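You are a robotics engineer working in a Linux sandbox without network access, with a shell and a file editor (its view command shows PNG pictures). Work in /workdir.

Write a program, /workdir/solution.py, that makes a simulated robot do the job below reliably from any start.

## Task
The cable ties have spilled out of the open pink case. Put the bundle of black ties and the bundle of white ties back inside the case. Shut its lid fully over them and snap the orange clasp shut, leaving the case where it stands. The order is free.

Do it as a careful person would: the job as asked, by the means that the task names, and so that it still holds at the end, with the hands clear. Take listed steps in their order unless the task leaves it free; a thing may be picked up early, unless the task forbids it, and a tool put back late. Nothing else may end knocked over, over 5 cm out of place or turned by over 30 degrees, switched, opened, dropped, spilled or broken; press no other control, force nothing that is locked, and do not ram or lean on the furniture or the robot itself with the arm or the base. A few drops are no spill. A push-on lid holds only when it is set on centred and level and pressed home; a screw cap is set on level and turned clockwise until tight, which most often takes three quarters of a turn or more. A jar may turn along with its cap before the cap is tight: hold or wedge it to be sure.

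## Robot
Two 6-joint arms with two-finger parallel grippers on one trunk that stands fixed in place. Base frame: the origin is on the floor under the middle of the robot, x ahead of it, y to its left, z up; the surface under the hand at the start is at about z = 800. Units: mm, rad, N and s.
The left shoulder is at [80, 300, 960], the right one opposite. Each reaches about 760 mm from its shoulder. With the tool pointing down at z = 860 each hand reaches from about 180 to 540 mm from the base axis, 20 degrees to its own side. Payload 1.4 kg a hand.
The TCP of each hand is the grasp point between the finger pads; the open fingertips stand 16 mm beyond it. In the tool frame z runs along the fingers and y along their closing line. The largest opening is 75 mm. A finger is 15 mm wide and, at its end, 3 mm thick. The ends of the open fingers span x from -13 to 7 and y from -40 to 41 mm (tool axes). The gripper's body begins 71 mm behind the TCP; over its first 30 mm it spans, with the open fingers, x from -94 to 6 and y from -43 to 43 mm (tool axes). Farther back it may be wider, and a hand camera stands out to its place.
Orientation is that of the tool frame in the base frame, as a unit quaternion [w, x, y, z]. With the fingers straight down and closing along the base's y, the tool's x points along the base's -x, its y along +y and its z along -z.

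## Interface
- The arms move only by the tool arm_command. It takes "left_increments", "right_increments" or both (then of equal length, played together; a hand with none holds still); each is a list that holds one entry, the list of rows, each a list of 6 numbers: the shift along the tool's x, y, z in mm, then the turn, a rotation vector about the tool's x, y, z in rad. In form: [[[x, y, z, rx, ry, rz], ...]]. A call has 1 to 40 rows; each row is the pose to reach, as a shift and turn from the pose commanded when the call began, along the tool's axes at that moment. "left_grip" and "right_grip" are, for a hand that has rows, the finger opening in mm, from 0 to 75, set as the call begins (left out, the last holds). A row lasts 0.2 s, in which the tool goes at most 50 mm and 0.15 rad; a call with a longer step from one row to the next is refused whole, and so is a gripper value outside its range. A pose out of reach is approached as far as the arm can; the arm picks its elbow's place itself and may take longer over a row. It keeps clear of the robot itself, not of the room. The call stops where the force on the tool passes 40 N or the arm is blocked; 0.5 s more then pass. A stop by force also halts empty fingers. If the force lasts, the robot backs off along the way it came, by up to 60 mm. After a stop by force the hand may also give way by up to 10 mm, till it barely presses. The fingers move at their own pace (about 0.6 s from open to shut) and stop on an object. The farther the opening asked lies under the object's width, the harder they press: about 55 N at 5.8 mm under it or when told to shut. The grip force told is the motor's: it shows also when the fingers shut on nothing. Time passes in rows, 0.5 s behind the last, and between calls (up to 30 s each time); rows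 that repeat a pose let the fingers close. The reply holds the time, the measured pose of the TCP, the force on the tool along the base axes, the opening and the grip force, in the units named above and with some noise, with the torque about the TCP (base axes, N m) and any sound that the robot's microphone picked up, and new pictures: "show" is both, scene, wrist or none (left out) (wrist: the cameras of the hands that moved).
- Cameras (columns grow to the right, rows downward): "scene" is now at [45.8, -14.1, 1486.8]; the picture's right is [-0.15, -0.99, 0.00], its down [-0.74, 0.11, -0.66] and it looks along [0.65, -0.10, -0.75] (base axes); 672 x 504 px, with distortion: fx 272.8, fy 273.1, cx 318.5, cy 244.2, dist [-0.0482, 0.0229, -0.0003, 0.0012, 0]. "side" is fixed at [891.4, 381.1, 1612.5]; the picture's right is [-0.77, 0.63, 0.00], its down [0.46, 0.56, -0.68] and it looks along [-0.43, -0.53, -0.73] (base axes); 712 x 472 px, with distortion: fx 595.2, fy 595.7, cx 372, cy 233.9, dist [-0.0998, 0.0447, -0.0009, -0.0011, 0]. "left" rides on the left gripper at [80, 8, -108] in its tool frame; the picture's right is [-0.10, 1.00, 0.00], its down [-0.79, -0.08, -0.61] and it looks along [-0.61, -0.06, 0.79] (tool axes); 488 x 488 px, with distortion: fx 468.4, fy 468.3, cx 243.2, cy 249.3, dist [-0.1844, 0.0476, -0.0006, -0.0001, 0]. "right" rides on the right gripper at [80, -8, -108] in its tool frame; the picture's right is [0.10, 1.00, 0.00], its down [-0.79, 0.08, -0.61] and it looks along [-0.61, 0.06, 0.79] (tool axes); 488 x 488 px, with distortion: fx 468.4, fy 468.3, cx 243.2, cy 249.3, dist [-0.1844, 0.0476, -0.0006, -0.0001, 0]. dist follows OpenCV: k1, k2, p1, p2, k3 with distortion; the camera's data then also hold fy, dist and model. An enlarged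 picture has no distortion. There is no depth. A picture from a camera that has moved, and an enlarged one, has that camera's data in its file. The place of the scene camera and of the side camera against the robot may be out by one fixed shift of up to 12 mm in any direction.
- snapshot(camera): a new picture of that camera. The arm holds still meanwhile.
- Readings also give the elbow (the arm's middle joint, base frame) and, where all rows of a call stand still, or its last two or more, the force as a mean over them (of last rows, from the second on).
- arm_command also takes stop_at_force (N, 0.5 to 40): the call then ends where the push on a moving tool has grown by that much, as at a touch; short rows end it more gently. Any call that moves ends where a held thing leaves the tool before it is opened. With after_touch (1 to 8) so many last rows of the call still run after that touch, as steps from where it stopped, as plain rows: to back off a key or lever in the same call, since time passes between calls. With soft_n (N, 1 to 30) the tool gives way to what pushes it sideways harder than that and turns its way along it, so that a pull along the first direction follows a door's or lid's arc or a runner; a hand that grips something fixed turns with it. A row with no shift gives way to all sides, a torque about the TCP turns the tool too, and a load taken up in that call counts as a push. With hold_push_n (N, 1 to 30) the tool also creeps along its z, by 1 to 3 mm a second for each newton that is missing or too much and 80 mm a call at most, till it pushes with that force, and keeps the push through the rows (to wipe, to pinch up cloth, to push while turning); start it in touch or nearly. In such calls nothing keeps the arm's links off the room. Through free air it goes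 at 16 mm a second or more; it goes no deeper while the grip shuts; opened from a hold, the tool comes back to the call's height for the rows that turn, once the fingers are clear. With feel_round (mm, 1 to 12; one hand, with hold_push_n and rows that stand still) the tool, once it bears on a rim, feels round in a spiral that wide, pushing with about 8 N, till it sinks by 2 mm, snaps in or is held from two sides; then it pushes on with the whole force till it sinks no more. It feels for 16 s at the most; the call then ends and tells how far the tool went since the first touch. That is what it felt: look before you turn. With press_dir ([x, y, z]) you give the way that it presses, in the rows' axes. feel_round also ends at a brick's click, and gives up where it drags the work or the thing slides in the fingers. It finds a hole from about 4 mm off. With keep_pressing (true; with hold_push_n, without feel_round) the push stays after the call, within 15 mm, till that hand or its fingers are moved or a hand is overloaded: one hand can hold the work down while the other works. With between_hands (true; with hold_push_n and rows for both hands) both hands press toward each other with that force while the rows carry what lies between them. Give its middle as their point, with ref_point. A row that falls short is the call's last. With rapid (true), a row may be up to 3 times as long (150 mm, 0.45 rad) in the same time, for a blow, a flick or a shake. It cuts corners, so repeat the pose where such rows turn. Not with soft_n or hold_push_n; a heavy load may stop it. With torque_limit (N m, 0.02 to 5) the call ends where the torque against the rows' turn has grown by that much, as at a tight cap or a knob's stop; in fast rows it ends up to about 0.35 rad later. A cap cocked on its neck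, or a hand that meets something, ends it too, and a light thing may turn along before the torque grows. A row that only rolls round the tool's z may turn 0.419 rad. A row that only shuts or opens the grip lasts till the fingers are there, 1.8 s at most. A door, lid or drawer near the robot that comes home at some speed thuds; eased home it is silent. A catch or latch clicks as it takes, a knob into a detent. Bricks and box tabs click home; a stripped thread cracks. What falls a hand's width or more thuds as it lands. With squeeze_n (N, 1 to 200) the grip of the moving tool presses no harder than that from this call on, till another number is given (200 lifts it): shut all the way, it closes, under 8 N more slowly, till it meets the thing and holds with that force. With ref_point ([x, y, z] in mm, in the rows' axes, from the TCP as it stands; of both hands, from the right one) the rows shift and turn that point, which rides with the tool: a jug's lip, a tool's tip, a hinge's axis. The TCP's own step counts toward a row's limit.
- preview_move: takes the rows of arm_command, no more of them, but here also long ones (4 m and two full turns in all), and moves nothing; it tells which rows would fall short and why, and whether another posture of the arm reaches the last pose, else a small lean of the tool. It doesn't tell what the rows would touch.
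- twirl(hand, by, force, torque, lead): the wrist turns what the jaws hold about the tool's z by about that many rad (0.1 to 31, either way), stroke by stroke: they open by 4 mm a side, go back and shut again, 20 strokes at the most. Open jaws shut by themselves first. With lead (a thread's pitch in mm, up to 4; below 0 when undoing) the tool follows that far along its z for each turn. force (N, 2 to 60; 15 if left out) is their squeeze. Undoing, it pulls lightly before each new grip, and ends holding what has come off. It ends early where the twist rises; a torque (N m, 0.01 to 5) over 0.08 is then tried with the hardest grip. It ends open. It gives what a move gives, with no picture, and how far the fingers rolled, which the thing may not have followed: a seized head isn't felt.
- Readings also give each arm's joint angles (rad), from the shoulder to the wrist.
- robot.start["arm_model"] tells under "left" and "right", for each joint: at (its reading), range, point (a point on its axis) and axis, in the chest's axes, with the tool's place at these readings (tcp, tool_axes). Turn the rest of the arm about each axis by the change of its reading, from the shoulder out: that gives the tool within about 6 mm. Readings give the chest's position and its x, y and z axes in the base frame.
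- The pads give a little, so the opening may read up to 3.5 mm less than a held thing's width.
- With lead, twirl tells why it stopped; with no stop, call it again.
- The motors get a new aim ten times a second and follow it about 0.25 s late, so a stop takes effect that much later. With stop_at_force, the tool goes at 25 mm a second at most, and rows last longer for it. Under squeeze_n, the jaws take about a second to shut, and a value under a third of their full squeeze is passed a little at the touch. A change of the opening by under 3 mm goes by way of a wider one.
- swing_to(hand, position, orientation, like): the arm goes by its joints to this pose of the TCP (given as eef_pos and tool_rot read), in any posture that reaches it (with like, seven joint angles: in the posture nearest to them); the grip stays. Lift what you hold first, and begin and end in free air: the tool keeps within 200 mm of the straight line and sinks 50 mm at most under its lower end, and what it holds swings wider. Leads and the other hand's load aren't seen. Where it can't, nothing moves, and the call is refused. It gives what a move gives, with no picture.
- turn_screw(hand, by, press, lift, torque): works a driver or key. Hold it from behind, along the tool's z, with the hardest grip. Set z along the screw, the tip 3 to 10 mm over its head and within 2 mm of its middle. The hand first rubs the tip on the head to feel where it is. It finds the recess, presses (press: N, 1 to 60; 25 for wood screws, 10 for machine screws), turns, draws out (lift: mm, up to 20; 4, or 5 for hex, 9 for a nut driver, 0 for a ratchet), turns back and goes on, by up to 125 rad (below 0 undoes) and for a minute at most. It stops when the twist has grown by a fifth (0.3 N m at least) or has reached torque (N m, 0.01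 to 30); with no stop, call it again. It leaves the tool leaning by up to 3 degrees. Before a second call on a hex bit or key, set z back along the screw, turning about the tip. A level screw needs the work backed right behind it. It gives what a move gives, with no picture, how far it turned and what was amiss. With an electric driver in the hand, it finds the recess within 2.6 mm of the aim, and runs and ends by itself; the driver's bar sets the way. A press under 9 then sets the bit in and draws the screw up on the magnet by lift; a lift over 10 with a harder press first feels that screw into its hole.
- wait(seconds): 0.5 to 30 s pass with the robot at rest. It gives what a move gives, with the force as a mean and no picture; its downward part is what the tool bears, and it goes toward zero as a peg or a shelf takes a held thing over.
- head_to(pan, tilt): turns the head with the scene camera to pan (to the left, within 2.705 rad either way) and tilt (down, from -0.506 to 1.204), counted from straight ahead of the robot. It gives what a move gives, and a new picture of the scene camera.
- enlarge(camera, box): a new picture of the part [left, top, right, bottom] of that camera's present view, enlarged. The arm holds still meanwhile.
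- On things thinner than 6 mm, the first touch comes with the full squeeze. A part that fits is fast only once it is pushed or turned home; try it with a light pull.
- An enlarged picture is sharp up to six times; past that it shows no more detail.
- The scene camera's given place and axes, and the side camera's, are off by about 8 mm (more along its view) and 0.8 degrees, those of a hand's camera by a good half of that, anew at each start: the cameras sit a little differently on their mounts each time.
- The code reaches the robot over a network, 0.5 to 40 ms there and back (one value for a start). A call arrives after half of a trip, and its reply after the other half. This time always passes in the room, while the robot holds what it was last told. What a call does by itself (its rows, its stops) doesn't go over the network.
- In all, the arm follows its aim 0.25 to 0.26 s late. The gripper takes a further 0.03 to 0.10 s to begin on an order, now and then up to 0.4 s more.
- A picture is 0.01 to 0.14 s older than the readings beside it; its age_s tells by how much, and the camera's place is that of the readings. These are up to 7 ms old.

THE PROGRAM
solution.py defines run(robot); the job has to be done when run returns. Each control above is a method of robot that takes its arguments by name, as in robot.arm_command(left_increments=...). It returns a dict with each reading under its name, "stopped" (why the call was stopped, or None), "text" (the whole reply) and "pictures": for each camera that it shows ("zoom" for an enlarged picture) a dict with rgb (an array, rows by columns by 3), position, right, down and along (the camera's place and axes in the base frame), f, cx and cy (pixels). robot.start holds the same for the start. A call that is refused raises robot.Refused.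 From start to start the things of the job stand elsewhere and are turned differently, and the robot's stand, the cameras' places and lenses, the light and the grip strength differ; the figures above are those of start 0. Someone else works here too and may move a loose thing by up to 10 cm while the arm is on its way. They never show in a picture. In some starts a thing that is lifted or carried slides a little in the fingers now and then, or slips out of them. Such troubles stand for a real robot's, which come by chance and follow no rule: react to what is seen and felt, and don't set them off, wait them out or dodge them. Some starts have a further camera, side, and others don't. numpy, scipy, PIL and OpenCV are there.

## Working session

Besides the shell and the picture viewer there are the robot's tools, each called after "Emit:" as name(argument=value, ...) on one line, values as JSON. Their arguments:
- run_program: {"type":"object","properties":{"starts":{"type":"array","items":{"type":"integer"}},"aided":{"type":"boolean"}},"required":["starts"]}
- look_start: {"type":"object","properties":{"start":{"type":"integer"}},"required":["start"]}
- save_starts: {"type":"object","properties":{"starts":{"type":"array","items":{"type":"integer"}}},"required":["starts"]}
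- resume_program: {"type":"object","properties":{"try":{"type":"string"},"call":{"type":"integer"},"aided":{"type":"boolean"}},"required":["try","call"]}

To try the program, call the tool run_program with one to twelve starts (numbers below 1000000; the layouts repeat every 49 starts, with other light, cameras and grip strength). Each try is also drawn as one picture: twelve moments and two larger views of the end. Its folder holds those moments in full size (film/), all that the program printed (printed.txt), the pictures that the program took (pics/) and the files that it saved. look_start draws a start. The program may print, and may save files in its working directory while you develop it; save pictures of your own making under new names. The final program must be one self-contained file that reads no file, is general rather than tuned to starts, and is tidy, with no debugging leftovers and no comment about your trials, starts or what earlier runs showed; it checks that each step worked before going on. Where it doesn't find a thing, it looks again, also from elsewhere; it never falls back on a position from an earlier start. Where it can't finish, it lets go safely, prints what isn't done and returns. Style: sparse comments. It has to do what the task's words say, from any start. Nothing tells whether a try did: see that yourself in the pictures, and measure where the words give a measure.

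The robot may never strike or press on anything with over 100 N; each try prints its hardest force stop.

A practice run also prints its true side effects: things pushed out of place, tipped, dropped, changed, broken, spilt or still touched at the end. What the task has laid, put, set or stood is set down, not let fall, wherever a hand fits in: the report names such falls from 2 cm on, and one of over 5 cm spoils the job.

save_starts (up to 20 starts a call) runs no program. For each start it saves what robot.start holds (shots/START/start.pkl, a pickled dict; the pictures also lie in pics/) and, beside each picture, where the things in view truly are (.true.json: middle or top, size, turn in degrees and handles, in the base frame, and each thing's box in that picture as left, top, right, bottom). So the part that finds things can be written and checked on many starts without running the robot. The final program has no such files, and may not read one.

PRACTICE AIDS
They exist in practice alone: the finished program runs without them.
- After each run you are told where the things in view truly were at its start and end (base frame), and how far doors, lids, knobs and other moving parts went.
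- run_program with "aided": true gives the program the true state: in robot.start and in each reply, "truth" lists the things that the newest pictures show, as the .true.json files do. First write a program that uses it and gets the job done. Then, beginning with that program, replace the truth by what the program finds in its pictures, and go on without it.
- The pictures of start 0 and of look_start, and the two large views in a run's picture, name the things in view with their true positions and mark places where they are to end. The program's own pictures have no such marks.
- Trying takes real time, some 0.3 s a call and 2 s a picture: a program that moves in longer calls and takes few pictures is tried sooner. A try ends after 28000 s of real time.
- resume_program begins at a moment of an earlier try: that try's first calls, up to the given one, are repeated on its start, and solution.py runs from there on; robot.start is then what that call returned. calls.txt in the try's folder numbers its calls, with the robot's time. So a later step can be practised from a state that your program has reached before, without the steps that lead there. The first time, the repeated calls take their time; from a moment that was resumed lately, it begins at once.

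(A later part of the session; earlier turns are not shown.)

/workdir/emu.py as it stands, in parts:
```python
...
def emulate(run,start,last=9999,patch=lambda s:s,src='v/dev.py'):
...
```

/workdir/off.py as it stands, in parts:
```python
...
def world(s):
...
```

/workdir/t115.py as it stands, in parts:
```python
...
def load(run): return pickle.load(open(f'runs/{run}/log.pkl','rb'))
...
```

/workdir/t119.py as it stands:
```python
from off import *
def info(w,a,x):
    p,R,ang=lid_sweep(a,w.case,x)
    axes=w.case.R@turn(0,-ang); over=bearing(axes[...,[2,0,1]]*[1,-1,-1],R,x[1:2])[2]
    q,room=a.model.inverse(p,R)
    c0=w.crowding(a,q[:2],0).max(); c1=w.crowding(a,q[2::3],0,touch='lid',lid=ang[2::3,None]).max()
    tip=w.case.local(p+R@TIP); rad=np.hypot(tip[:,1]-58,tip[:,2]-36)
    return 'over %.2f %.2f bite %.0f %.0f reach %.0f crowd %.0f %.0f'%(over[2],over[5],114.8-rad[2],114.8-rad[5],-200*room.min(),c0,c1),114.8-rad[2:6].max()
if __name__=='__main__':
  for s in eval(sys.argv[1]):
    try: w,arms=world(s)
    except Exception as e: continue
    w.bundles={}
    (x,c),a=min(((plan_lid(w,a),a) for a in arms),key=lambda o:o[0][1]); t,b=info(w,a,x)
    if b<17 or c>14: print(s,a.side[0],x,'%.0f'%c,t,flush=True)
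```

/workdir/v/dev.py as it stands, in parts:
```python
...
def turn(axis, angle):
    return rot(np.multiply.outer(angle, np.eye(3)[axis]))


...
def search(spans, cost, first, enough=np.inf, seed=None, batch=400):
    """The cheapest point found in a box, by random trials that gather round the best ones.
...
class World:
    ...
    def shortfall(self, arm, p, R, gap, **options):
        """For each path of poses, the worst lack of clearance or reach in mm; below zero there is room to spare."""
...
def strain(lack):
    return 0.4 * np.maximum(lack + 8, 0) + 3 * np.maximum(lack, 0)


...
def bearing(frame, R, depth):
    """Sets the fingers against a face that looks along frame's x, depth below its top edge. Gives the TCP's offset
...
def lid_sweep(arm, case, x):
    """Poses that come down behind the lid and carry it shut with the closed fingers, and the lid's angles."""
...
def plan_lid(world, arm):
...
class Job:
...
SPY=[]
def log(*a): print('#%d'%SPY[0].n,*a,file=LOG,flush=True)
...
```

```bash
cd /workdir && cat > t121.py <<'EOF'
from off import *
import pickle
from t119 import info
def overs(arm,case,x):
    p,R,ang=lid_sweep(arm,case,x)
    axes=case.R@turn(0,-ang); return bearing(axes[...,[2,0,1]]*[1,-1,-1],R,x.T[1][...,None])[2]
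def plan(world,arm,k=1.0,rng=(-80,80)):
    def cost(x):
        p, R, angles = lid_sweep(arm, world.case, x)
        lack = np.maximum(world.shortfall(arm, p[:, :2], R[:, :2], 0),
                          world.shortfall(arm, p[:, 2::3], R[:, 2::3], 0, touch='lid', lid=angles[2::3, None]))
        bite=x[:,1]*np.cos(overs(arm,world.case,x)[:,2])
        return (strain(lack) + np.abs(x - [0, 24, 0.1, 0.1, 0, 0]) @ [0, 0.2, 5, 4, 4, 1]
                + 0.15 * np.abs(np.abs(x[:, 0]) - 45)+k*np.maximum(16-bite,0))
    return search([rng, (10, 35), (-0.4, 1.3), (-0.4, 1.2), (-0.8, 0.8), (-1.9, 1.9)], cost, 2000, 12)
if __name__=='__main__':
    w,arms=world(235)
    w.bundles={}
    f,p,yaw,lid,err=pickle.load(open('v/lid85.pkl','rb'))
    w.room.field=f; w.case.p=p; w.case.yaw=yaw; w.case.lid=lid
    a=arms[0]; a.errors=err
    for k in (0.5,1,2,4):
        for rng in ((-80,0),(0,95)):
            x,c=plan(w,a,k,rng); print(k,rng,x,'%.0f'%c,info(w,a,x)[0],flush=True)
EOF
python3 t121.py; cat > t122.py <<'EOF'
from t121 import *
for s in eval(sys.argv[1]):
    try: w,arms=world(s)
    except Exception as e: continue
    w.bundles={}
    (x,c),a=min(((plan_lid(w,a),a) for a in arms),key=lambda o:o[0][1]); o=overs(a,w.case,x)[2]
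    out='%2d %s bite %3.0f over %.2f cost %2.0f'%(s,a.side[0],x[1]*np.cos(o),o,c)
    if x[1]*np.cos(o)<15:
        (x,c),a=min(((plan(w,a,1.5),a) for a in arms),key=lambda o:o[0][1]); o=overs(a,w.case,x)[2]
        out+=' -> %s %s %2.0f '%(a.side[0],x,c)+info(w,a,x)[0]
    print(out,flush=True)
EOF
(python3 t122.py "range(0,25)" > v/a.txt &  python3 t122.py "list(range(25,49))+[67]" > v/b.txt; wait); cat v/a.txt v/b.txt
```

```text
0.5 (-80, 0) [-44.85  23.2    1.06   1.06  -0.43   0.69] 17 over 1.11 0.47 bite 1 16 reach -2 crowd 0 -1
0.5 (0, 95) [45.06 10.    0.69  0.75 -0.8   1.14] 22 over 1.25 0.63 bite -3 3 reach -1 crowd -2 -9
1 (-80, 0) [-44.84  23.17   1.06   1.05  -0.45   0.72] 20 over 1.12 0.48 bite 1 16 reach 2 crowd -0 -1
1 (0, 95) [ 2.75 20.91  0.77  0.81 -0.57  1.15] 25 over 1.03 0.40 bite 3 15 reach -2 crowd -0 -4
2 (-80, 0) [-43.95  21.8    1.06   1.05  -0.42   0.69] 26 over 1.09 0.45 bite 1 15 reach -2 crowd -0 -1
2 (0, 95) [ 3.69 21.49  0.77  0.82 -0.58  1.18] 30 over 1.04 0.41 bite 2 15 reach -4 crowd 0 -4
4 (-80, 0) [-4.72 22.62  0.94  0.96 -0.42  0.19] 44 over 1.12 0.49 bite 0 14 reach -1 crowd 0 -5
4 (0, 95) [ 8.55 25.78  0.74  0.75 -0.54  1.25] 43 over 0.99 0.36 bite 5 19 reach 3 crowd 5 -0
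 0 r bite   7 over 1.27 cost  6 -> l [-47.73  24.67   1.3    1.05  -0.14   0.5 ] 11 over 0.86 0.18 bite 12 27 reach -8 crowd -16 -8
 1 l bite  20 over 0.58 cost  4
 2 r bite  12 over 1.04 cost  6 -> r [30.65 24.6   0.5   0.39 -0.29 -0.03]  7 over 0.86 0.21 bite 9 21 reach -11 crowd -8 -11
 3 l bite  17 over 0.80 cost  1
 4 r bite  17 over 0.76 cost  3
 5 r bite   9 over 1.18 cost  5 -> r [45.02 34.93  0.86  0.16 -0.03  0.42]  8 over 1.12 0.27 bite 3 30 reach -9 crowd -20 -8
 6 r bite  13 over 0.99 cost  1 -> r [45.79 23.83  0.1   0.09 -0.04 -0.53]  1 over 0.78 0.14 bite 12 24 reach -28 crowd -24 -12
 7 r bite  13 over 0.94 cost  5 -> r [69.37 25.15  0.11  0.19 -0.17  0.19]  6 over 0.88 0.22 bite 10 25 reach -6 crowd -7 -12
 8 r bite  13 over 0.98 cost  2 -> r [45.65 23.93  0.37  0.15  0.    0.01]  2 over 0.51 0.00 bite 18 24 reach -60 crowd -25 -10
 9 r bite   7 over 1.28 cost  7 -> r [57.33 35.    1.06  0.39  0.1   0.53] 14 over 1.15 0.30 bite 1 30 reach -8 crowd -16 -10
10 r bite  14 over 0.96 cost  6 -> r [43.87 24.15  0.62  0.8  -0.07  0.66]  7 over 0.34 0.00 bite 18 23 reach -10 crowd -9 -13
11 r bite  20 over 0.57 cost  0
12 r bite  14 over 0.95 cost  1 -> r [43.91 23.38  0.14  0.18 -0.07  0.95]  2 over 0.81 0.16 bite 11 24 reach -30 crowd -16 -11
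13 r bite  17 over 0.78 cost  2
14 r bite  15 over 0.90 cost  0 -> r [44.7  24.62  0.1   0.1   0.01  0.21]  0 over 0.78 0.14 bite 12 25 reach -46 crowd -17 -12
15 r bite   5 over 1.37 cost  6 -> r [44.83 34.93  1.03  0.3  -0.01  0.27] 19 over 1.31 0.44 bite -4 25 reach -8 crowd -25 -11
16 r bite  23 over 0.31 cost  6
17 r bite  18 over 0.72 cost  4
19 r bite  17 over 0.81 cost  4
20 r bite  20 over 0.64 cost  6
21 r bite  16 over 0.86 cost  0
22 r bite  10 over 0.93 cost  7 -> r [-49.55  20.26   0.55   0.63  -0.23  -0.02] 11 over 0.81 0.17 bite 8 17 reach -34 crowd -4 -11
23 r bite  16 over 0.85 cost  5
24 l bite  19 over 0.60 cost  3
25 r bite  16 over 0.76 cost  4
26 r bite  15 over 0.86 cost  3
27 r bite  17 over 0.76 cost  2
28 r bite  15 over 0.90 cost  2 -> r [43.84 26.2   0.51  0.11 -0.   -0.13]  3 over 0.91 0.15 bite 7 24 reach -9 crowd -28 -12
29 r bite   7 over 1.27 cost  5 -> l [-45.56  35.     0.92   0.19  -0.06  -0.33] 11 over 1.17 0.30 bite 0 29 reach -8 crowd -26 -11
30 r bite  15 over 0.80 cost  5
31 r bite  20 over 0.61 cost  3
32 r bite  19 over 0.61 cost  1
33 r bite  12 over 1.03 cost  6 -> r [-45.12  24.17   0.96   0.28  -0.17  -1.19]  7 over 0.81 0.00 bite 8 23 reach -11 crowd -27 -8
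34 r bite  14 over 0.93 cost  0 -> r [45.14 23.73  0.12  0.1   0.02  0.33]  1 over 0.73 0.10 bite 13 25 reach -39 crowd -18 -12
35 r bite  10 over 1.13 cost  4 -> r [44.65 34.64  0.76  0.09 -0.11  0.19]  7 over 1.11 0.26 bite 3 29 reach -9 crowd -27 -12
36 r bite  19 over 0.63 cost  7
37 r bite  18 over 0.70 cost  5
38 l bite  17 over 0.81 cost  2
39 r bite   4 over 1.28 cost 11 -> r [30.95 24.98  0.77  0.73 -0.36  0.41] 16 over 0.96 0.31 bite 5 19 reach 2 crowd -0 -12
40 r bite  19 over 0.72 cost  3
41 r bite  15 over 0.89 cost  0
42 r bite  -6 over 1.97 cost 10 -> r [44.94 10.    1.17  0.34 -0.47  1.76] 39 over 1.74 0.85 bite -6 3 reach -9 crowd -12 -8
43 r bite  24 over 0.21 cost  4
44 r bite  14 over 0.95 cost  4 -> r [-45.07  25.61   0.81   0.28  -0.09   0.17]  5 over 0.89 0.12 bite 7 22 reach -22 crowd -27 -12
45 r bite  18 over 0.75 cost  4
46 r bite   8 over 1.22 cost  4 -> r [45.08 35.    0.66  0.1  -0.13  1.8 ] 12 over 1.20 0.37 bite 2 29 reach -8 crowd -24 -11
47 r bite  18 over 0.69 cost  1
48 r bite  15 over 0.89 cost  1
67 r bite  17 over 0.81 cost  4
```

```bash
cd /workdir && for d in runs/058_* runs/059_*; do s=${d##*start}; printf "%s L%-2s " $s $((s%49)); awk '{c=substr($4,1,1); if($4=="arm_command")c="a"; if($4=="head_to")c="H"; if($4=="enlarge")c=""; if($4=="wait")c=""; printf "%s",c} END{print ""}' $d/calls.txt | sed -E 's/aaaaaaa/7/g; s/aaaaaa/6/g; s/aaaaa/5/g; s/aaaa/4/g; s/aaa/3/g; s/aa/2/g; s/a/1/g'; done
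```

```text
203 L7  2H1s1s1s1s7s1s5s2s1s1s1s7s1s73s1H7H7s7s7s3H
209 L13 2H1s1s1s1s7s1s72s2s1s1s71HH1s1s1s1s1s2s7H1s1s7s1s72s1H7H71s71s73s3H
222 L26 2H1s1s1s1s71s1s6s2s1s1s1s7s1s71s1H7H72s73s73s3H
223 L27 2H1s1s1s1s6s1s71s1s1s73s1s6s1H7H1s1s7s7s3H
224 L28 2H1s1s1s1s7s1s5s1s1s73s1s5s1H7H1s1s71s7s3H
225 L29 2H1s1s1s1s73s1s72s2s1s1s1s7s1s6s1H7H72s6s3H
227 L31 2H1s1s1s1s73s1s71s1s1s2H1s1s73s1s72s1H7H1s1s7s71s72s3H
228 L32 2H1s1s1s1s6s1s5s1s1s71s1s71s1H7H1s1s71s73s3H
229 L33 2H1s1s1s1s7s1s72s1s71H1s1s6s1s72s1H7H7H73H1s1s6s72s3H6H
230 L34 2H1s1s1s1s6s1s71s1s1s6s1s7s1H7H1s1s71s6s7s3H
231 L35 2H1s1s1s1s7s1s71s1s1s73s1s72s1H7H1s1s71s7s6s7s6s3H
232 L36 2H1s1s1s1s2H1s1s71s1s7s2s1s1s1s73s1s73s1H7H71s6s71s73s7s3H
233 L37 2H1s1s1s1s7s1s71s1s1s72s1s71s1H7H1s1s72s7s72s7s3H
234 L38 2H1s1s1s1s71s1s7s2s1s1s71H1s1s7H2s1s72s1s73s1H7H71s73s3H
235 L39 2H1s1s1s1s6s1s71s1s1s7s1s71s1H7H7H7H7H
236 L40 2H1s1s1s1s6s1s71s2s1s2s71H1s1s6s1s5s1H7H73H7H72s71s7s71s7s3H6s73s3H71H
237 L41 2H1s1s1s1s72s1s5s1s1s71s1s71s1H7H1s1s7s6s3H
238 L42 2H1s1s1s1s7s1s71s2s1s1s71H1s1s73s1s71s1H7H72s6s7s3H
239 L43 2H1s1s1s1s72s1s5s2s1s2s7H1s1s7s1s71s1H7H72H7s71s3H71H
240 L44 2H1s1s1s1s2H1s1s71s1s71s2s1s1s71H1s1s72H1s1s71s1s72s1H7H7H6s73s7s3H6H
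241 L45 2H1s1s1s1s2H1s1s6s1s6s1s1s73s1s5s1H7H1s1s73s7s71s3H
242 L46 2H1s1s1s1s2H1s1s7s1s71s1s1s7s1s72s1H7H1s1s71s7s6s3H
243 L47 2H1s1s1s1s73s1s71s1s1s73s1s7s1H7H1s1s71s71s7s3H
```

```bash
cd /workdir && sed -n 415,490p task.py && sed -n 278,360p plan.py
```

```text
    def work_clasp(self, tried):
        """One hand holds the case down while the other draws the clasp up."""
        world = self.world
        while True:
            cost, worker, holder, y = plan_clasp(world, self.arms, tried)
            log('share', round(cost), worker.side, y)
            new = [arm for arm in (worker, holder) if arm and arm.looks < 2]
            if not new:
                break
            for arm in new:
                self.calibrate(arm)
        tried.append(worker)
        if holder:
            if not self.press_on_lid(holder, y):
                holder.lift()
                return False
            world.other = swept(holder, holder.q, 0)
        shut = self.draw_clasp(worker, holder)
        self.park(worker)
        world.other = None
        if holder:
            holder.lift()
        return shut

    def shut_clasp(self):
        """Where no arm reaches round the clasp, the case is drawn nearer for it and put back afterwards."""
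        world, tried, leeway, limit = self.world, [], 20, CLASP_SHUT
        home = world.case.p
        for _ in range(4):
            shift = plan_shift(world, self.arms, tried)
            if shift.any():
                tried, leeway = [], 0
                self.slide(world.case.p + shift)
            # The head camera's coarser view gets more slack once a hand camera has seen the clasp shut.
            limit += CLASP_SHUT * self.work_clasp(tried)
            self.survey()
            log('clasp in survey', np.degrees(world.case.clasp), SPY[0].state())
            if world.case.clasp < limit:
                break
        if np.linalg.norm(world.case.p - home) > leeway:
            self.slide(home)
        if world.case.clasp > limit or world.case.lid > LID_SHUT:
            raise Stuck('the clasp is not shut over the lid')

    def let_go(self):
        for arm in self.arms:
            self.put_back(arm)
            if np.abs(arm.aim - PARKED).max() > 0.01:
                arm.lift()


def main(robot):
    job = Job(robot)
    steps = {'finding the things': job.survey, 'putting the bundles in': job.stow_all,
             'shutting the lid': job.shut_lid, 'shutting the clasp': job.shut_clasp}
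    try:
        for name in list(steps):
            steps[name]()
            del steps[name]
    except (Stuck, robot.Refused, np.linalg.LinAlgError, cv2.error) as reason:
        print(f'Stopped: {reason}. Not done: {", ".join(steps)}.')
        job.let_go()


def hold(arm, case, x):
    """Poses over and on the shut lid, for the closed fingers to hold the case down."""
    ahead, across, tilt, swing, roll = x.T
    R = aimed(arm, case.p, tilt, swing, roll)
    rise = TIP[2] * R[..., 2, 2] + TIP[0] * R[..., 2, 0] - (R[..., 2, :] @ FINGER_EDGES[:, 0].T).min(-1)
    return along(case.world(np.stack([ahead, across, 44.6 + rise], -1)) - R @ TIP, UP, [45, 0]), R


def plan_hold(world, arm):
    def cost(x):
        p, R = hold(arm, world.case, x)
        lack = world.shortfall(arm, p, R[:, None], 0, touch='lid')
        return strain(lack) + np.abs(x - [-30, 0, 0, 0, 0]) @ [0.02, 0.08, 3, 3, 0.3]

    return search([(-78, 50), (-38, 38), (-0.5, 1.2), (-0.9, 0.9), (-1.9, 1.9)], cost, 1200)


def shove(arm, case, shift, x):
    """Poses that push the shut case by one end, in line with its middle; the shift they give, and the fingers' lean."""
    across, depth, tilt, swing, roll = x.T
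    frame = case.R @ turn(2, np.pi * (shift @ case.R[:, 0] > 0))
    R = aimed(arm, case.p, tilt, swing, roll)
    offset, _, over = bearing(frame, R, depth)
    lever = 96.5 * frame[:, 0] + across[..., None] * frame[:, 1]
    gained = unit(lever) * dot(unit(lever), shift)[..., None]
    p, off = case.p + lever + 44.6 * UP + offset, 10 * frame[:, 0]
    return np.stack([p + off + 40 * backward(R), p + off, p, p + gained, p + gained + off], -2), R, gained, over


def plan_shove(world, arm, shift):
    beyond = World(world.room, world.case.changed([*3 * shift[:2], 0, 0, 0]))

    def cost(x):
        p, R, gained, over = shove(arm, world.case, shift, x)
        lack = np.maximum(world.shortfall(arm, p[:, :3], R[:, None], 0, touch='lid body'),
                          beyond.shortfall(arm, p[:, 3:], R[:, None], 0, touch='lid body'))
        return (strain(lack) + 0.4 * np.linalg.norm(shift - gained, axis=1) + 3 * over + 40 * np.maximum(over - 0.9, 0)
                + np.abs(x[:, 1:] - [20, 0.1, 0, 0]) @ [0.6, 1, 2, 0.3])

    return search([(-42, 42), (8, 20), (-0.5, 1.1), (-0.9, 0.9), (-1.9, 1.9)], cost, 1200)


def plan_clasp(world, arms, tried=()):
    """The cost of shutting the clasp, the arm that hooks it, and the one that holds the case down, with its plan."""
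    options = []
    for worker, holder in (arms, arms[::-1]):
        x, cost = plan_hook(world, worker)
        p, R, _, over = hook(worker, world.case, x)
        toll = 20 * tried.count(worker)
        options.append((toll + cost + 25 + 60 * max(over - 0.8, 0), worker, None, None))
        if toll + cost < min(o[0] for o in options):
            y, more = plan_hold(world.beside(worker, p[[0, 1, -2]], R), holder)
            options.append((toll + cost + more, worker, holder, y))
            if more > 12:
                y, more = plan_hold(world, holder)
                cost = plan_hook(world.beside(holder, *hold(holder, world.case, y)), worker)[1]
                options.append((toll + cost + more, worker, holder, y))
    return min(options, key=lambda o: o[0])


def plan_shift(world, arms, tried):
    """The least pull on the case, beside its clasp, that brings the clasp well within reach and can be undone."""
    def doubt(cost):
        return cost + max(cost - 27, 0)

    home, best = world.case, (doubt(plan_clasp(world, arms, tried)[0]), np.zeros(3))
    for distance in (25, 45, 65, 85):
        toll = 10 + 0.3 * distance
        for across in (-36, 36):
            shift = distance * home.R @ unit([-96.5, across, 0])
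            moved = World(world.room, home.changed([*shift[:2], 0, 0, 0]))
            rim = [world.room.distance(c.world(block((-95, 0, 95), (-55, 55), (8,)))).min() for c in (moved.case, home)]
            if toll + 18 < best[0] and rim[0] > min(rim[1], 7) - 1:
                pull, push = [min(plan_shove(w, arm, s)[1] for arm in arms) for w, s in ((world, shift), (moved, -shift))]
                if push < 45:
                    best = min(best, (toll + 0.5 * pull + doubt(plan_clasp(moved, arms)[0]), shift), key=lambda o: o[0])
    return best[1]
```

```bash
cd /workdir && cat emu.py | head -70; cat spy2.py | head -60
```

```text
"""emu.py RUN START_LOG [last picture]: runs the dev build on an unaided run's saved pictures, with an ideal arm in between."""
import sys,json,glob,pickle,types,numpy as np
from PIL import Image
np.set_printoptions(suppress=True,linewidth=200,precision=2)
class End(Exception): pass
def emulate(run,start,last=9999,patch=lambda s:s,src='v/dev.py'):
    text=patch(open(src).read().replace("LOG=open('log.txt','w')","import sys; LOG=sys.stdout"))
    m=types.ModuleType('m'); exec(text,m.__dict__)
    files=[f for f in sorted(glob.glob(f'runs/{run}/pics/*.png')) if 0<int(f.split('/')[-1][:3])<=last]
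    def pic(f):
        d=json.load(open(f[:-4]+'.json')); d['rgb']=np.array(Image.open(f).convert('RGB')); return d
    start={k:v for k,v in start.items() if k!='truth'}
    K={s:m.Kinematics(start,s) for s in('left','right')}
    def cam(d): return np.array(d['position']),m.Rot.from_matrix(np.array([d['right'],d['down'],d['along']]).T).as_matrix()
    q={s:np.array(start[s+'_joint angles'])[m.JOINTS] for s in K}; gap={s:75. for s in K}; mount={}
    for s in K:
        p,R,_=K[s].forward(q[s]); c,C=cam(start['pictures'][s]); mount[s]=R.T@(c-p),R.T@C
    jobs=[]
    class Robot:
        class Refused(Exception): pass
        def reply(s,**more):
            o=dict(stopped=None,**more)
            for a in K: o[a+'_joint angles']=np.insert(q[a],2,0); o[a+'_finger_gap']=gap[a]
            return o
        def arm_command(s,**kw):
            for a in K:
                if a+'_increments' in kw:
                    arm=[x for x in jobs[0].arms if x.side==a][0]; q[a]=arm.aim.copy()
                    import inspect
                    names=[f.function for f in inspect.stack()[:8]]
                    if 'press' in names: q[a]=q[a]-[0,0.05,0,0,0,0]
                    if a+'_grip' in kw: gap[a]=25. if kw[a+'_grip']==0 and 'pick' in names else kw[a+'_grip']
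            return s.reply()
        def wait(s,seconds):
            if not files: raise End()
            a=files[0].split('_')[-1][:-4]
            if a in K:
                c,C=cam(json.load(open(files[0][:-4]+'.json'))); R=C@mount[a][1].T; q[a]=K[a].inverse(c-R@mount[a][0],R)[0]
            return s.reply()
        def shot(s,name):
            if not files: raise End()
            f=files.pop(0); assert f.endswith(name+'.png'),(f,name); S.n=int(f.split('/')[-1][:3])-1
            return s.reply(pictures={name:pic(f)})
        def snapshot(s,camera): return s.shot(camera)
        def head_to(s,**kw): return s.shot('scene')
        def enlarge(s,**kw): return s.shot('zoom')
    Robot.start=start
    S=m.Spy(Robot()); m.SPY.append(S); init=m.Job.__init__
    def new(self,robot): init(self,robot); jobs.append(self)
    m.Job.__init__=new
    try: m.main(S)
    except End: pass
    return m,jobs[0]
if __name__=='__main__':
    s=pickle.load(open(sys.argv[2],'rb')); s=s[0][2] if isinstance(s,list) else s
    emulate(sys.argv[1],s,int(sys.argv[3]) if len(sys.argv)>3 else 9999,
        lambda t:t.replace("            log('hook', x, round(cost), over)\n","            log('hook', x, round(cost), over, 'tip', world.case.local(p[1]+R[0]@TIP), 'z', world.case.R.T@R[0][:,2], 'read', worker.nominal.forward(worker.model.inverse(p[1],R[0])[0])[0], np.degrees(worker.errors[:6]), worker.errors[6:11])\n"))
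import pickle
np.set_printoptions(suppress=True,linewidth=200,precision=2)
class Spy:
    def __init__(s,robot):
        s.r=robot; s.start=robot.start; s.Refused=robot.Refused; s.T={}; s.n=0; s.log=[('start',{},robot.start)]; s.note(robot.start); s.T0=dict(s.T)
    def note(s,o):
        for t in o.get('truth',[]): s.T[t['name']]=t
    def __getattr__(s,name):
        def f(**kw):
            o=getattr(s.r,name)(**kw); s.n+=1; s.note(o); s.log.append((name,kw,o)); s.o=o
            extra={k:v for k,v in o.items() if ('sound' in k or 'heard' in k or 'reach' in k)}
            if extra or o.get('stopped'): log('   !!',o.get('stopped'),extra)
            return o
        return f
    def state(s):
        if 'pink case' not in s.T0: return ''
        T=s.T; c=T['pink case']; c0=s.T0['pink case']
        return 'case d%s dyaw %s tilt %s lid %s clasp %s'%(np.array(c['centre'])-c0['centre'],c['yaw']-c0['yaw'],c['tilt'],T['pink case lid']['now'],T.get('orange case clasp',{}).get('now'))
    def bundle(s,colour):
        if 'pink case' not in s.T or colour+' cable tie bundle' not in s.T: return ''
        c=s.T['pink case']; t=s.T[colour+' cable tie bundle']; case=Case(c['centre'],np.radians(c['yaw']))
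        return 'TRUE %s yaw %d tilt %s'%(case.local(np.array(t['centre'])).round(),(t['yaw']-c['yaw']+90)%180-90,t.get('tilt'))
    def in_hand(s,arm,colour,middle,axes):
        t=s.T.get(colour+' cable tie bundle')
        if not t: return ''
        p,R=arm.pose(); A=R@axes
        return 'INHAND %s yaw %d tilt %s'%(((np.array(t['centre'])-p-R@middle)@A).round(),(t['yaw']-np.degrees(np.arctan2(A[1,0],A[0,0]))+90)%180-90,t.get('tilt'))
    def save(s): pickle.dump(s.log,open('log.pkl','wb'))
SPY=[]
def log(*a): print('#%d'%SPY[0].n,*a,file=LOG,flush=True)
LOG=open('log.txt','w')
```

```bash
cd /workdir && cat > t123.py <<'EOF'
import sys,pickle,numpy as np,emu
s=pickle.load(open(f'shots/{sys.argv[2]}/start.pkl','rb'))
def patch(t):
    return t.replace("def log(*a): print('#%d'%SPY[0].n,*a,","JOB=[]\ndef log(*a): print('#%d'%SPY[0].n,*a,'| case',JOB and JOB[0].world.case and JOB[0].world.case.p[:2].round(),").replace("    job = Job(robot)\n","    job = Job(robot); JOB.append(job)\n")
emu.emulate(sys.argv[1],s,9999,patch)
EOF
(python3 t123.py 059_start232 232 > v/a.txt 2>&1 & python3 t123.py 059_start242 242 > v/b.txt 2>&1; wait); for f in v/a.txt v/b.txt; do cut -c1-60 $f | paste - <(grep -o '| case.*' $f) | (head -3; echo ...; tail -22); echo; done; grep -h -A8 '"pink case"' shots/232/pics/*scene.true.json shots/242/pics/*scene.true.json | tr -d ' \n' | cut -c1-100
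```

```text
#5 survey black [452.1   74.07 806.  ] 0.85 | case [642. -19	| case [642. -19.]
#5 survey white [686.43 134.19 806.  ] 0.84 | case [642. -19	| case [642. -19.]
#5 plan_carry right [  3.75  -0.81   0.07  -0.02  -0.14   0.	| case [642. -19.]
...
case [652. -23.]	| case [652. -23.]
#144 hook [12.    0.46 -0.42 -0.89  0.34 10.87] 3 0.71600139	| case [652. -23.]
#156 look case 452 0.91 [-0.2 -3.2  0. ] [0.2 6.2] gaze -0.7	| case [652. -23.]
#156 clasp 0.72 6.166986326718859  | case [652. -27.]	| case [652. -27.]
#156 hook [12.    0.37 -0.22 -1.03  0.61 11.  ] 6 0.77814431	| case [652. -27.]
#169 look case 420 0.88 [ 1.7 -1.6  0. ] [0.5 3.9] gaze -0.7	| case [652. -27.]
#169 clasp 0.54 3.9346188684988563  | case [654. -28.]	| case [654. -28.]
#169 hook [12.    0.36 -0.46 -1.58 -0.08  9.39] 7 0.78894244	| case [654. -28.]
#179 look case 408 0.87 [ 7.  -1.7  0. ] [0.7 0.4] gaze -0.7	| case [654. -28.]
#179 clasp 0.72 0.4225803310575503  | case [661. -30.]	| case [661. -30.]
#185 survey black [ 738.23 -266.56  806.  ] 0.21 | case [666	| case [666. -28.]
#185 survey white [672.24 321.3  806.  ] 0.35 | case [666. -	| case [666. -28.]
#185 clasp in survey 0.55417201860482  | case [666. -28.]	| case [666. -28.]
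#185 slide [-23.   8.   0.]  | case [666. -28.]	| case [666. -28.]
#185 plan_shove right [-42.     8.     1.1   -0.01  -1.9 ] 1	| case [666. -28.]

#5 survey black [376.04  28.56 806.  ] 0.89 | case [ 552. -1	| case [ 552. -121.]
#5 survey white [535.47  29.42 806.  ] 0.87 | case [ 552. -1	| case [ 552. -121.]
#5 plan_carry right [-1.73 -0.05  0.03 -0.23 -0.12  0.19 -6.	| case [ 552. -121.]
...

{"time_s":0.0,"things":[{"name":"blackcabletiebundle","centre":[465.0,74.0,806.0],"size":[139.0,26.0
```

```bash
cd /workdir && tail -4 v/a.txt | cut -c1-200; echo; tail -5 v/b.txt | cut -c1-200; echo; grep -n "survey\|lid\|share" v/a.txt | cut -c1-170; python3 - <<'EOF'
import json
for s in (232,242):
    print([ (t['centre'],t['yaw']) for t in json.load(open(f'/workdir/shots/{s}/pics/000_scene.true.json'))['things'] if t['name']=='pink case'])
EOF
```

```text
#185 survey white [672.24 321.3  806.  ] 0.35 | case [666. -28.]
#185 clasp in survey 0.55417201860482  | case [666. -28.]
#185 slide [-23.   8.   0.]  | case [666. -28.]
#185 plan_shove right [-42.     8.     1.1   -0.01  -1.9 ] 198.2 | case [666. -28.]

#149 look case 396 0.97 [-0.7 -0.4  0. ] [-1.   1.3] gaze -0.8 | case [ 527. -116.]
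#149 clasp 0.47 1.2816052527909196  | case [ 527. -116.]
#155 survey black [ 479.39 -330.    806.  ] 0.17 | case [ 527. -115.]
#155 survey white [686.8  245.72 806.  ] 0.34 | case [ 527. -115.]
#155 clasp in survey 2.4503965483177614  | case [ 527. -115.]

1:#5 survey black [452.1   74.07 806.  ] 0.85 | case [642. -19.]
2:#5 survey white [686.43 134.19 806.  ] 0.84 | case [642. -19.]
11:#25 survey black [494.16 133.77 806.  ] 0.84 | case [642. -19.]
12:#25 survey white [686.43 134.19 806.  ] 0.84 | case [642. -19.]
43:#112 survey black [577.32   8.4  833.12] 0.42 | case [643. -20.]
44:#112 survey white [672.41 321.27 806.  ] 0.35 | case [643. -20.]
45:#112 plan_lid right [45.32 24.08  0.61  0.9  -0.36  0.41] 7.7 | case [643. -20.]
46:#123 survey black [ 738.34 -266.46  806.  ] 0.22 | case [643. -20.]
47:#123 survey white [672.23 321.21 806.  ] 0.35 | case [643. -20.]
48:#123 lid 0.29661731627435856  | case [643. -20.]
49:#123 share 9 left [-16.67   1.56   0.92   0.12   0.11] | case [643. -20.]
64:#185 survey black [ 738.23 -266.56  806.  ] 0.21 | case [666. -28.]
65:#185 survey white [672.24 321.3  806.  ] 0.35 | case [666. -28.]
66:#185 clasp in survey 0.55417201860482  | case [666. -28.]
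67:#185 slide [-23.   8.   0.]  | case [666. -28.]
[([653.0, -21.0, 818.0], 169.0)]
[([547.0, -126.0, 818.0], -89.0)]
```

```bash
cd /workdir && grep -n "lid\|share\|hook\|clasp" v/b.txt | cut -c1-170
```

```text
41:#100 plan_lid right [45.01 23.88  0.9   0.12 -0.04 -0.02] 4.3 | case [ 550. -121.]
44:#111 lid 0.8415321639821737  | case [ 527. -114.]
45:#111 share 14 right [-54.22   0.27   0.42   0.    -1.57] | case [ 527. -114.]
49:#118 share 15 right [-53.91   0.02   0.44  -0.02  -1.52] | case [ 526. -114.]
51:#130 clasp 1.28 70.80579973147002  | case [ 527. -114.]
52:#130 hook [12.    0.05 -0.36  0.2   0.5  11.  ] 13 1.7585173773655471 | case [ 527. -114.]
54:#140 clasp 0.58 8.678557971286512  | case [ 527. -116.]
55:#140 hook [12.    0.09 -0.26 -0.08 -0.06 10.9 ] 2 0.7669128117886909 | case [ 527. -116.]
57:#149 clasp 0.47 1.2816052527909196  | case [ 527. -116.]
60:#155 clasp in survey 2.4503965483177614  | case [ 527. -115.]
```

```bash
cd /workdir && for f in runs/0[4-5]*/log.txt; do a=$(grep -m1 "plan_lid" $f | cut -d' ' -f3- | cut -c1-70); b=$(grep -m1 -E "^#[0-9]+ lid " $f | cut -d' ' -f3- | cut -c1-70); [ -n "$b" ] && echo "${f:5:14} $a | $b"; done | grep "case d" | sed -E 's/([0-9])\.[0-9]{4,}/\1/; s/ +/ /g' | awk '{print}' | tail -100 | cut -c1-130
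```

```text
042_start0/log right [-45.03 24.11 1. 0.22 0. -0.8 ] 5.8 | 0 case d[-1. -1. 0.] dyaw 1.0 tilt 0 lid -0.0 clasp
042_start11/lo right [43.74 23.19 0.11 0.11 -0. 0.04] 0.5 | -0 case d[0. 0. 0.] dyaw 0.0 tilt 0 lid -0.0 clasp 7
042_start14/lo right [47.75 24.31 0.09 0.14 -0.06 0.17] 1.1 | 0 case d[0. 0. 0.] dyaw 0.0 tilt 0 lid -0.0 clasp 70.
042_start2/log right [-44.72 12.09 0.69 0.68 -0.62 1.08] 11.3 | -0 case d[0. 1. 0.] dyaw 0.0 tilt 0 lid -0.0 clasp 70
042_start21/lo right [43.65 25.03 0.11 0.1 -0.01 0.04] 0.5 | 0 case d[0. 0. 0.] dyaw 0.0 tilt 0 lid -0.0 clasp 7
042_start23/lo right [-43.79 24.2 0.8 0.38 -0.01 0.04] 4.9 | -0 case d[ 1. -7. 0.] dyaw 1.0 tilt 0 lid -0.0 clas
042_start27/lo right [44.6 24.36 0.35 0.1 -0. -0.06] 1.5 | 0 case d[0. 0. 0.] dyaw 0.0 tilt 0 lid -0.0 clasp 70
042_start31/lo right [-44.83 24.31 0.37 0.1 0.01 1.22] 2.8 | -0 case d[ 2. -1. 0.] dyaw 0.0 tilt 0 lid -0.0 clasp
042_start36/lo right [45.58 15.82 0.51 1.1 -0.33 0.26] 9.5 | 0 case d[1. 1. 0.] dyaw 0.0 tilt 0 lid -0.0 clasp 70
042_start39/lo right [45.07 14.49 1.2 0.78 -0.77 0.72] 13.9 | 95 case d[0. 1. 0.] dyaw 0.0 tilt 0 lid 95.6 clasp 70.0
042_start67/lo right [44.43 23.9 0.3 0.1 -0.2 -0.05] 2.3 | 0 case d[0. 0. 0.] dyaw 0.0 tilt 0 lid -0.0 clasp 70
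043_start15/lo right [44.87 24.08 0.78 0.12 -0.05 -1.5 ] 5.2 | 0 case d[0. 0. 0.] dyaw 0.0 tilt 0 lid -0.0 clasp 70.
043_start23/lo right [-45.44 25.04 0.71 0.35 -0.01 0.55] 4.9 | -0 case d[ 1. -6. 0.] dyaw 2.0 tilt 0 lid -0.0 clasp 7
043_start25/lo right [-45.25 21.99 0.69 0.32 0. 0.01] 4.3 | -0 case d[ 0. -1. 0.] dyaw 1.0 tilt 0 lid -0.0 clasp
043_start27/lo right [45.2 23.63 0.34 0.11 -0.02 -0.06] 1.5 | 0 case d[0. 0. 0.] dyaw 0.0 tilt 0 lid -0.0 clasp 70
043_start33/lo right [-44.58 24.38 0.87 0.4 0.04 -0.04] 5.4 | 0 case d[1. 1. 0.] dyaw 2.0 tilt 0 lid -0.0 clasp 70
043_start35/lo right [45.44 23.97 0.81 0.09 0.01 -0.01] 3.7 | 0 case d[0. 0. 0.] dyaw 0.0 tilt 0 lid -0.0 clasp 70.
043_start40/lo right [-46.47 24.14 0.23 0.35 -0.01 -0.02] 2.0 | -0 case d[0. 0. 0.] dyaw 0.0 tilt 0 lid -0.0 clasp 70
043_start43/lo right [-45.09 23.99 0.46 0.11 -0.3 -1.55] 4.6 | -0 case d[ 0. -2. 0.] dyaw 0.0 tilt 0 lid -0.0 clasp
043_start44/lo right [-46.09 23.56 0.76 0.25 0.03 0.04] 4.4 | 0 case d[ 0. -1. 0.] dyaw 1.0 tilt 0 lid -0.0 clasp 
043_start46/lo right [45.01 23.88 0.92 0.12 -0.04 -0.21] 4.6 | 0 case d[0. 0. 0.] dyaw -1.0 tilt 0 lid -0.0 clasp 70
043_start5/log right [45.62 23.97 0.87 0.15 -0. 0.33] 4.5 | 0 case d[-4. 4. 0.] dyaw 1.0 tilt 0 lid -0.0 clasp 
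047_start54/lo right [45.59 23.66 0.86 0.1 -0.04 0.45] 4.6 | 0 case d[-4. 4. 0.] dyaw 1.0 tilt 0 lid -0.0 clasp 
047_start64/lo right [45.32 23.97 0.92 0.15 -0.05 0.96] 5.5 | 0 case d[-1. -1. 0.] dyaw 0.0 tilt 0 lid -0.0 clasp 
047_start69/lo right [45.01 23.79 0.25 0.74 0.03 1.67] 5.1 | -0 case d[2. 1. 0.] dyaw -1.0 tilt 0 lid -0.0 clasp 
047_start72/lo right [-44.93 24.12 0.8 0.38 -0.01 -0.18] 4.9 | 0 case d[ 0. -1. 0.] dyaw 0.0 tilt 0 lid -0.0 clasp
047_start82/lo right [-45.21 24.76 0.89 0.38 -0.01 -0.06] 5.3 | 0 case d[ 0. -3. 0.] dyaw 1.0 tilt 0 lid -0.0 clasp
047_start84/lo right [45.01 23.81 0.78 0.12 -0. -0.02] 3.6 | 0 case d[-4. 0. 0.] dyaw 0.0 tilt 0 lid -0.0 clasp 7
047_start87/lo right [-45.42 24.15 0.1 0.54 -0. 0. ] 1.9 | -0 case d[2. 1. 0.] dyaw 0.0 tilt 0 lid -0.0 clasp 7
047_start89/lo right [-44.74 24.25 0.29 0.31 -0. 0. ] 1.9 | -0 case d[0. 0. 0.] dyaw 0.0 tilt 0 lid -0.0 clasp 7
047_start91/lo right [56.88 10. 1.2 0.33 -0. -1.85] 12.8 | 0 case d[-2. -1. 0.] dyaw 0.0 tilt 0 lid -0.0 clasp 7
047_start95/lo right [44.29 23.58 0.9 0.12 -0.11 -0.1 ] 4.8 | 0 case d[0. 0. 0.] dyaw -1.0 tilt 0 lid -0.0 clasp 7
049_start106/l right [44.71 23.84 0.16 0.12 -0.01 -1.03] 1.5 | 0.0 case d[0. 1. 0.] dyaw 0.0 tilt 0 lid -0.0 clasp 70.0
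049_start108/l right [45.51 24.6 0.4 0.59 -0. -1.69] 5.4 | 0 case d[3. 3. 0.] dyaw -1.0 tilt 0 lid -0.0 clasp 7
049_start110/l right [44.91 24.28 0.09 0.21 0.03 0.09] 0.8 | -0 case d[1. 1. 0.] dyaw 0.0 tilt 0 lid -0.0 clasp 70
052_start1000/ right [-46.23 24.25 0.44 0.86 0. 0.05] 5.1 | -0 case d[-1. 0. 0.] dyaw -1.0 tilt 0 lid -0.0 cl
052_start1002/ right [-44.86 24.44 0.47 0.39 -0.24 -0.13] 6.4 | -0 case d[0. 1. 0.] dyaw 0.0 tilt 0 lid -0.0 clasp 7
052_start1003/ right [-44.46 24.3 0.82 0.37 0.01 -0.07] 4.9 | 0 case d[-1. -1. 0.] dyaw 0.0 tilt 0 lid -0.0 clasp 7
052_start1006/ right [-45.23 23.3 0.53 0.13 -0. 0.03] 2.5 | 0 case d[ 0. -3. 0.] dyaw 0.0 tilt 0 lid -0.0 clasp
052_start1007/ right [44.6 24.36 0.33 0.1 -0. -0.19] 1.5 | 1 case d[0. 0. 0.] dyaw 0.0 tilt 0 lid -0.0 clasp 70.
052_start1008/ right [45.16 24.71 0.56 0.09 -0.01 0.06] 2.6 | 1 case d[0. 0. 0.] dyaw 0.0 tilt 0 lid -0.0 clasp 70.
052_start1012/ right [-44.6 22.87 0.2 0.11 -0.01 0.34] 1.2 | 0 case d[0. 0. 0.] dyaw 0.0 tilt 0 lid -0.0 clasp 7
052_start1013/ right [-44.89 24.46 0.88 0.37 0. 0.01] 5.1 | 0 case d[ 0. -3. 0.] dyaw 1.0 tilt 0 lid -0.0 clasp 
052_start1014/ right [45.05 22.98 0.08 0.05 0.01 0. ] 0.5 | 0 case d[0. 0. 0.] dyaw -1.0 tilt 0 lid -0.0 clasp 70
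052_start1017/ right [44.3 25.08 0.13 0.63 0.02 1.84] 4.5 | 0 case d[3. 2. 0.] dyaw -2.0 tilt 0 lid -0.0 clasp 7
052_start1019/ right [-44.98 10.18 0.91 0.93 -0.57 1.45] 13.9 | 103 case d[-1. 5. 0.] dyaw 1.0 tilt 0 lid 103.8 clasp
054_start1001/ right [45.34 24.15 0.11 0.12 -0.01 -0.04] 0.3 | 0 case d[0. 0. 0.] dyaw 0.0 tilt 0 lid -0.0 clasp 70
054_start1004/ right [-46.06 24.26 0.89 0.13 0. -0.08] 4.4 | -0 case d[-3. -4. 0.] dyaw 1.0 tilt 0 lid -0.0 clasp
054_start1009/ right [45.46 23.74 0.81 0.09 -0. -1.17] 4.9 | 0 case d[-7. -1. 0.] dyaw -3.0 tilt 0 lid -0.0 clas
054_start1013/ right [-44.86 24.49 0.94 0.36 0.01 -0.05] 5.4 | 0 case d[ 1. -3. 0.] dyaw 1.0 tilt 0 lid -0.0 clasp
054_start1015/ right [45.01 23.69 0.8 0.12 0. 0.05] 3.7 | 0 case d[-3. -1. 0.] dyaw 0.0 tilt 0 lid -0.0 clasp 
054_start1016/ right [45.32 24.08 0.59 0.91 -0.41 0.37] 7.8 | 0 case d[1. 1. 0.] dyaw 0.0 tilt 0 lid -0.0 clasp 70
054_start1018/ right [-45.87 25.86 0.1 0.54 -0.01 0.07] 2.4 | -0 case d[1. 1. 0.] dyaw 0.0 tilt 0 lid -0.0 clasp 7
054_start31/lo right [-45.15 24.01 0.44 0.21 0.01 0.32] 2.6 | -0 case d[ 0. -1. 0.] dyaw 0.0 tilt 0 lid -0.0 clasp
054_start46/lo right [45.01 23.88 0.92 0.15 -0.04 -0.18] 4.6 | 0 case d[0. 0. 0.] dyaw 0.0 tilt 0 lid -0.0 clasp 70.
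054_start64/lo right [44.8 24.06 0.74 0.09 0.03 -1.76] 5.2 | 0 case d[-1. 0. 0.] dyaw 0.0 tilt 0 lid -0.0 clasp 
```

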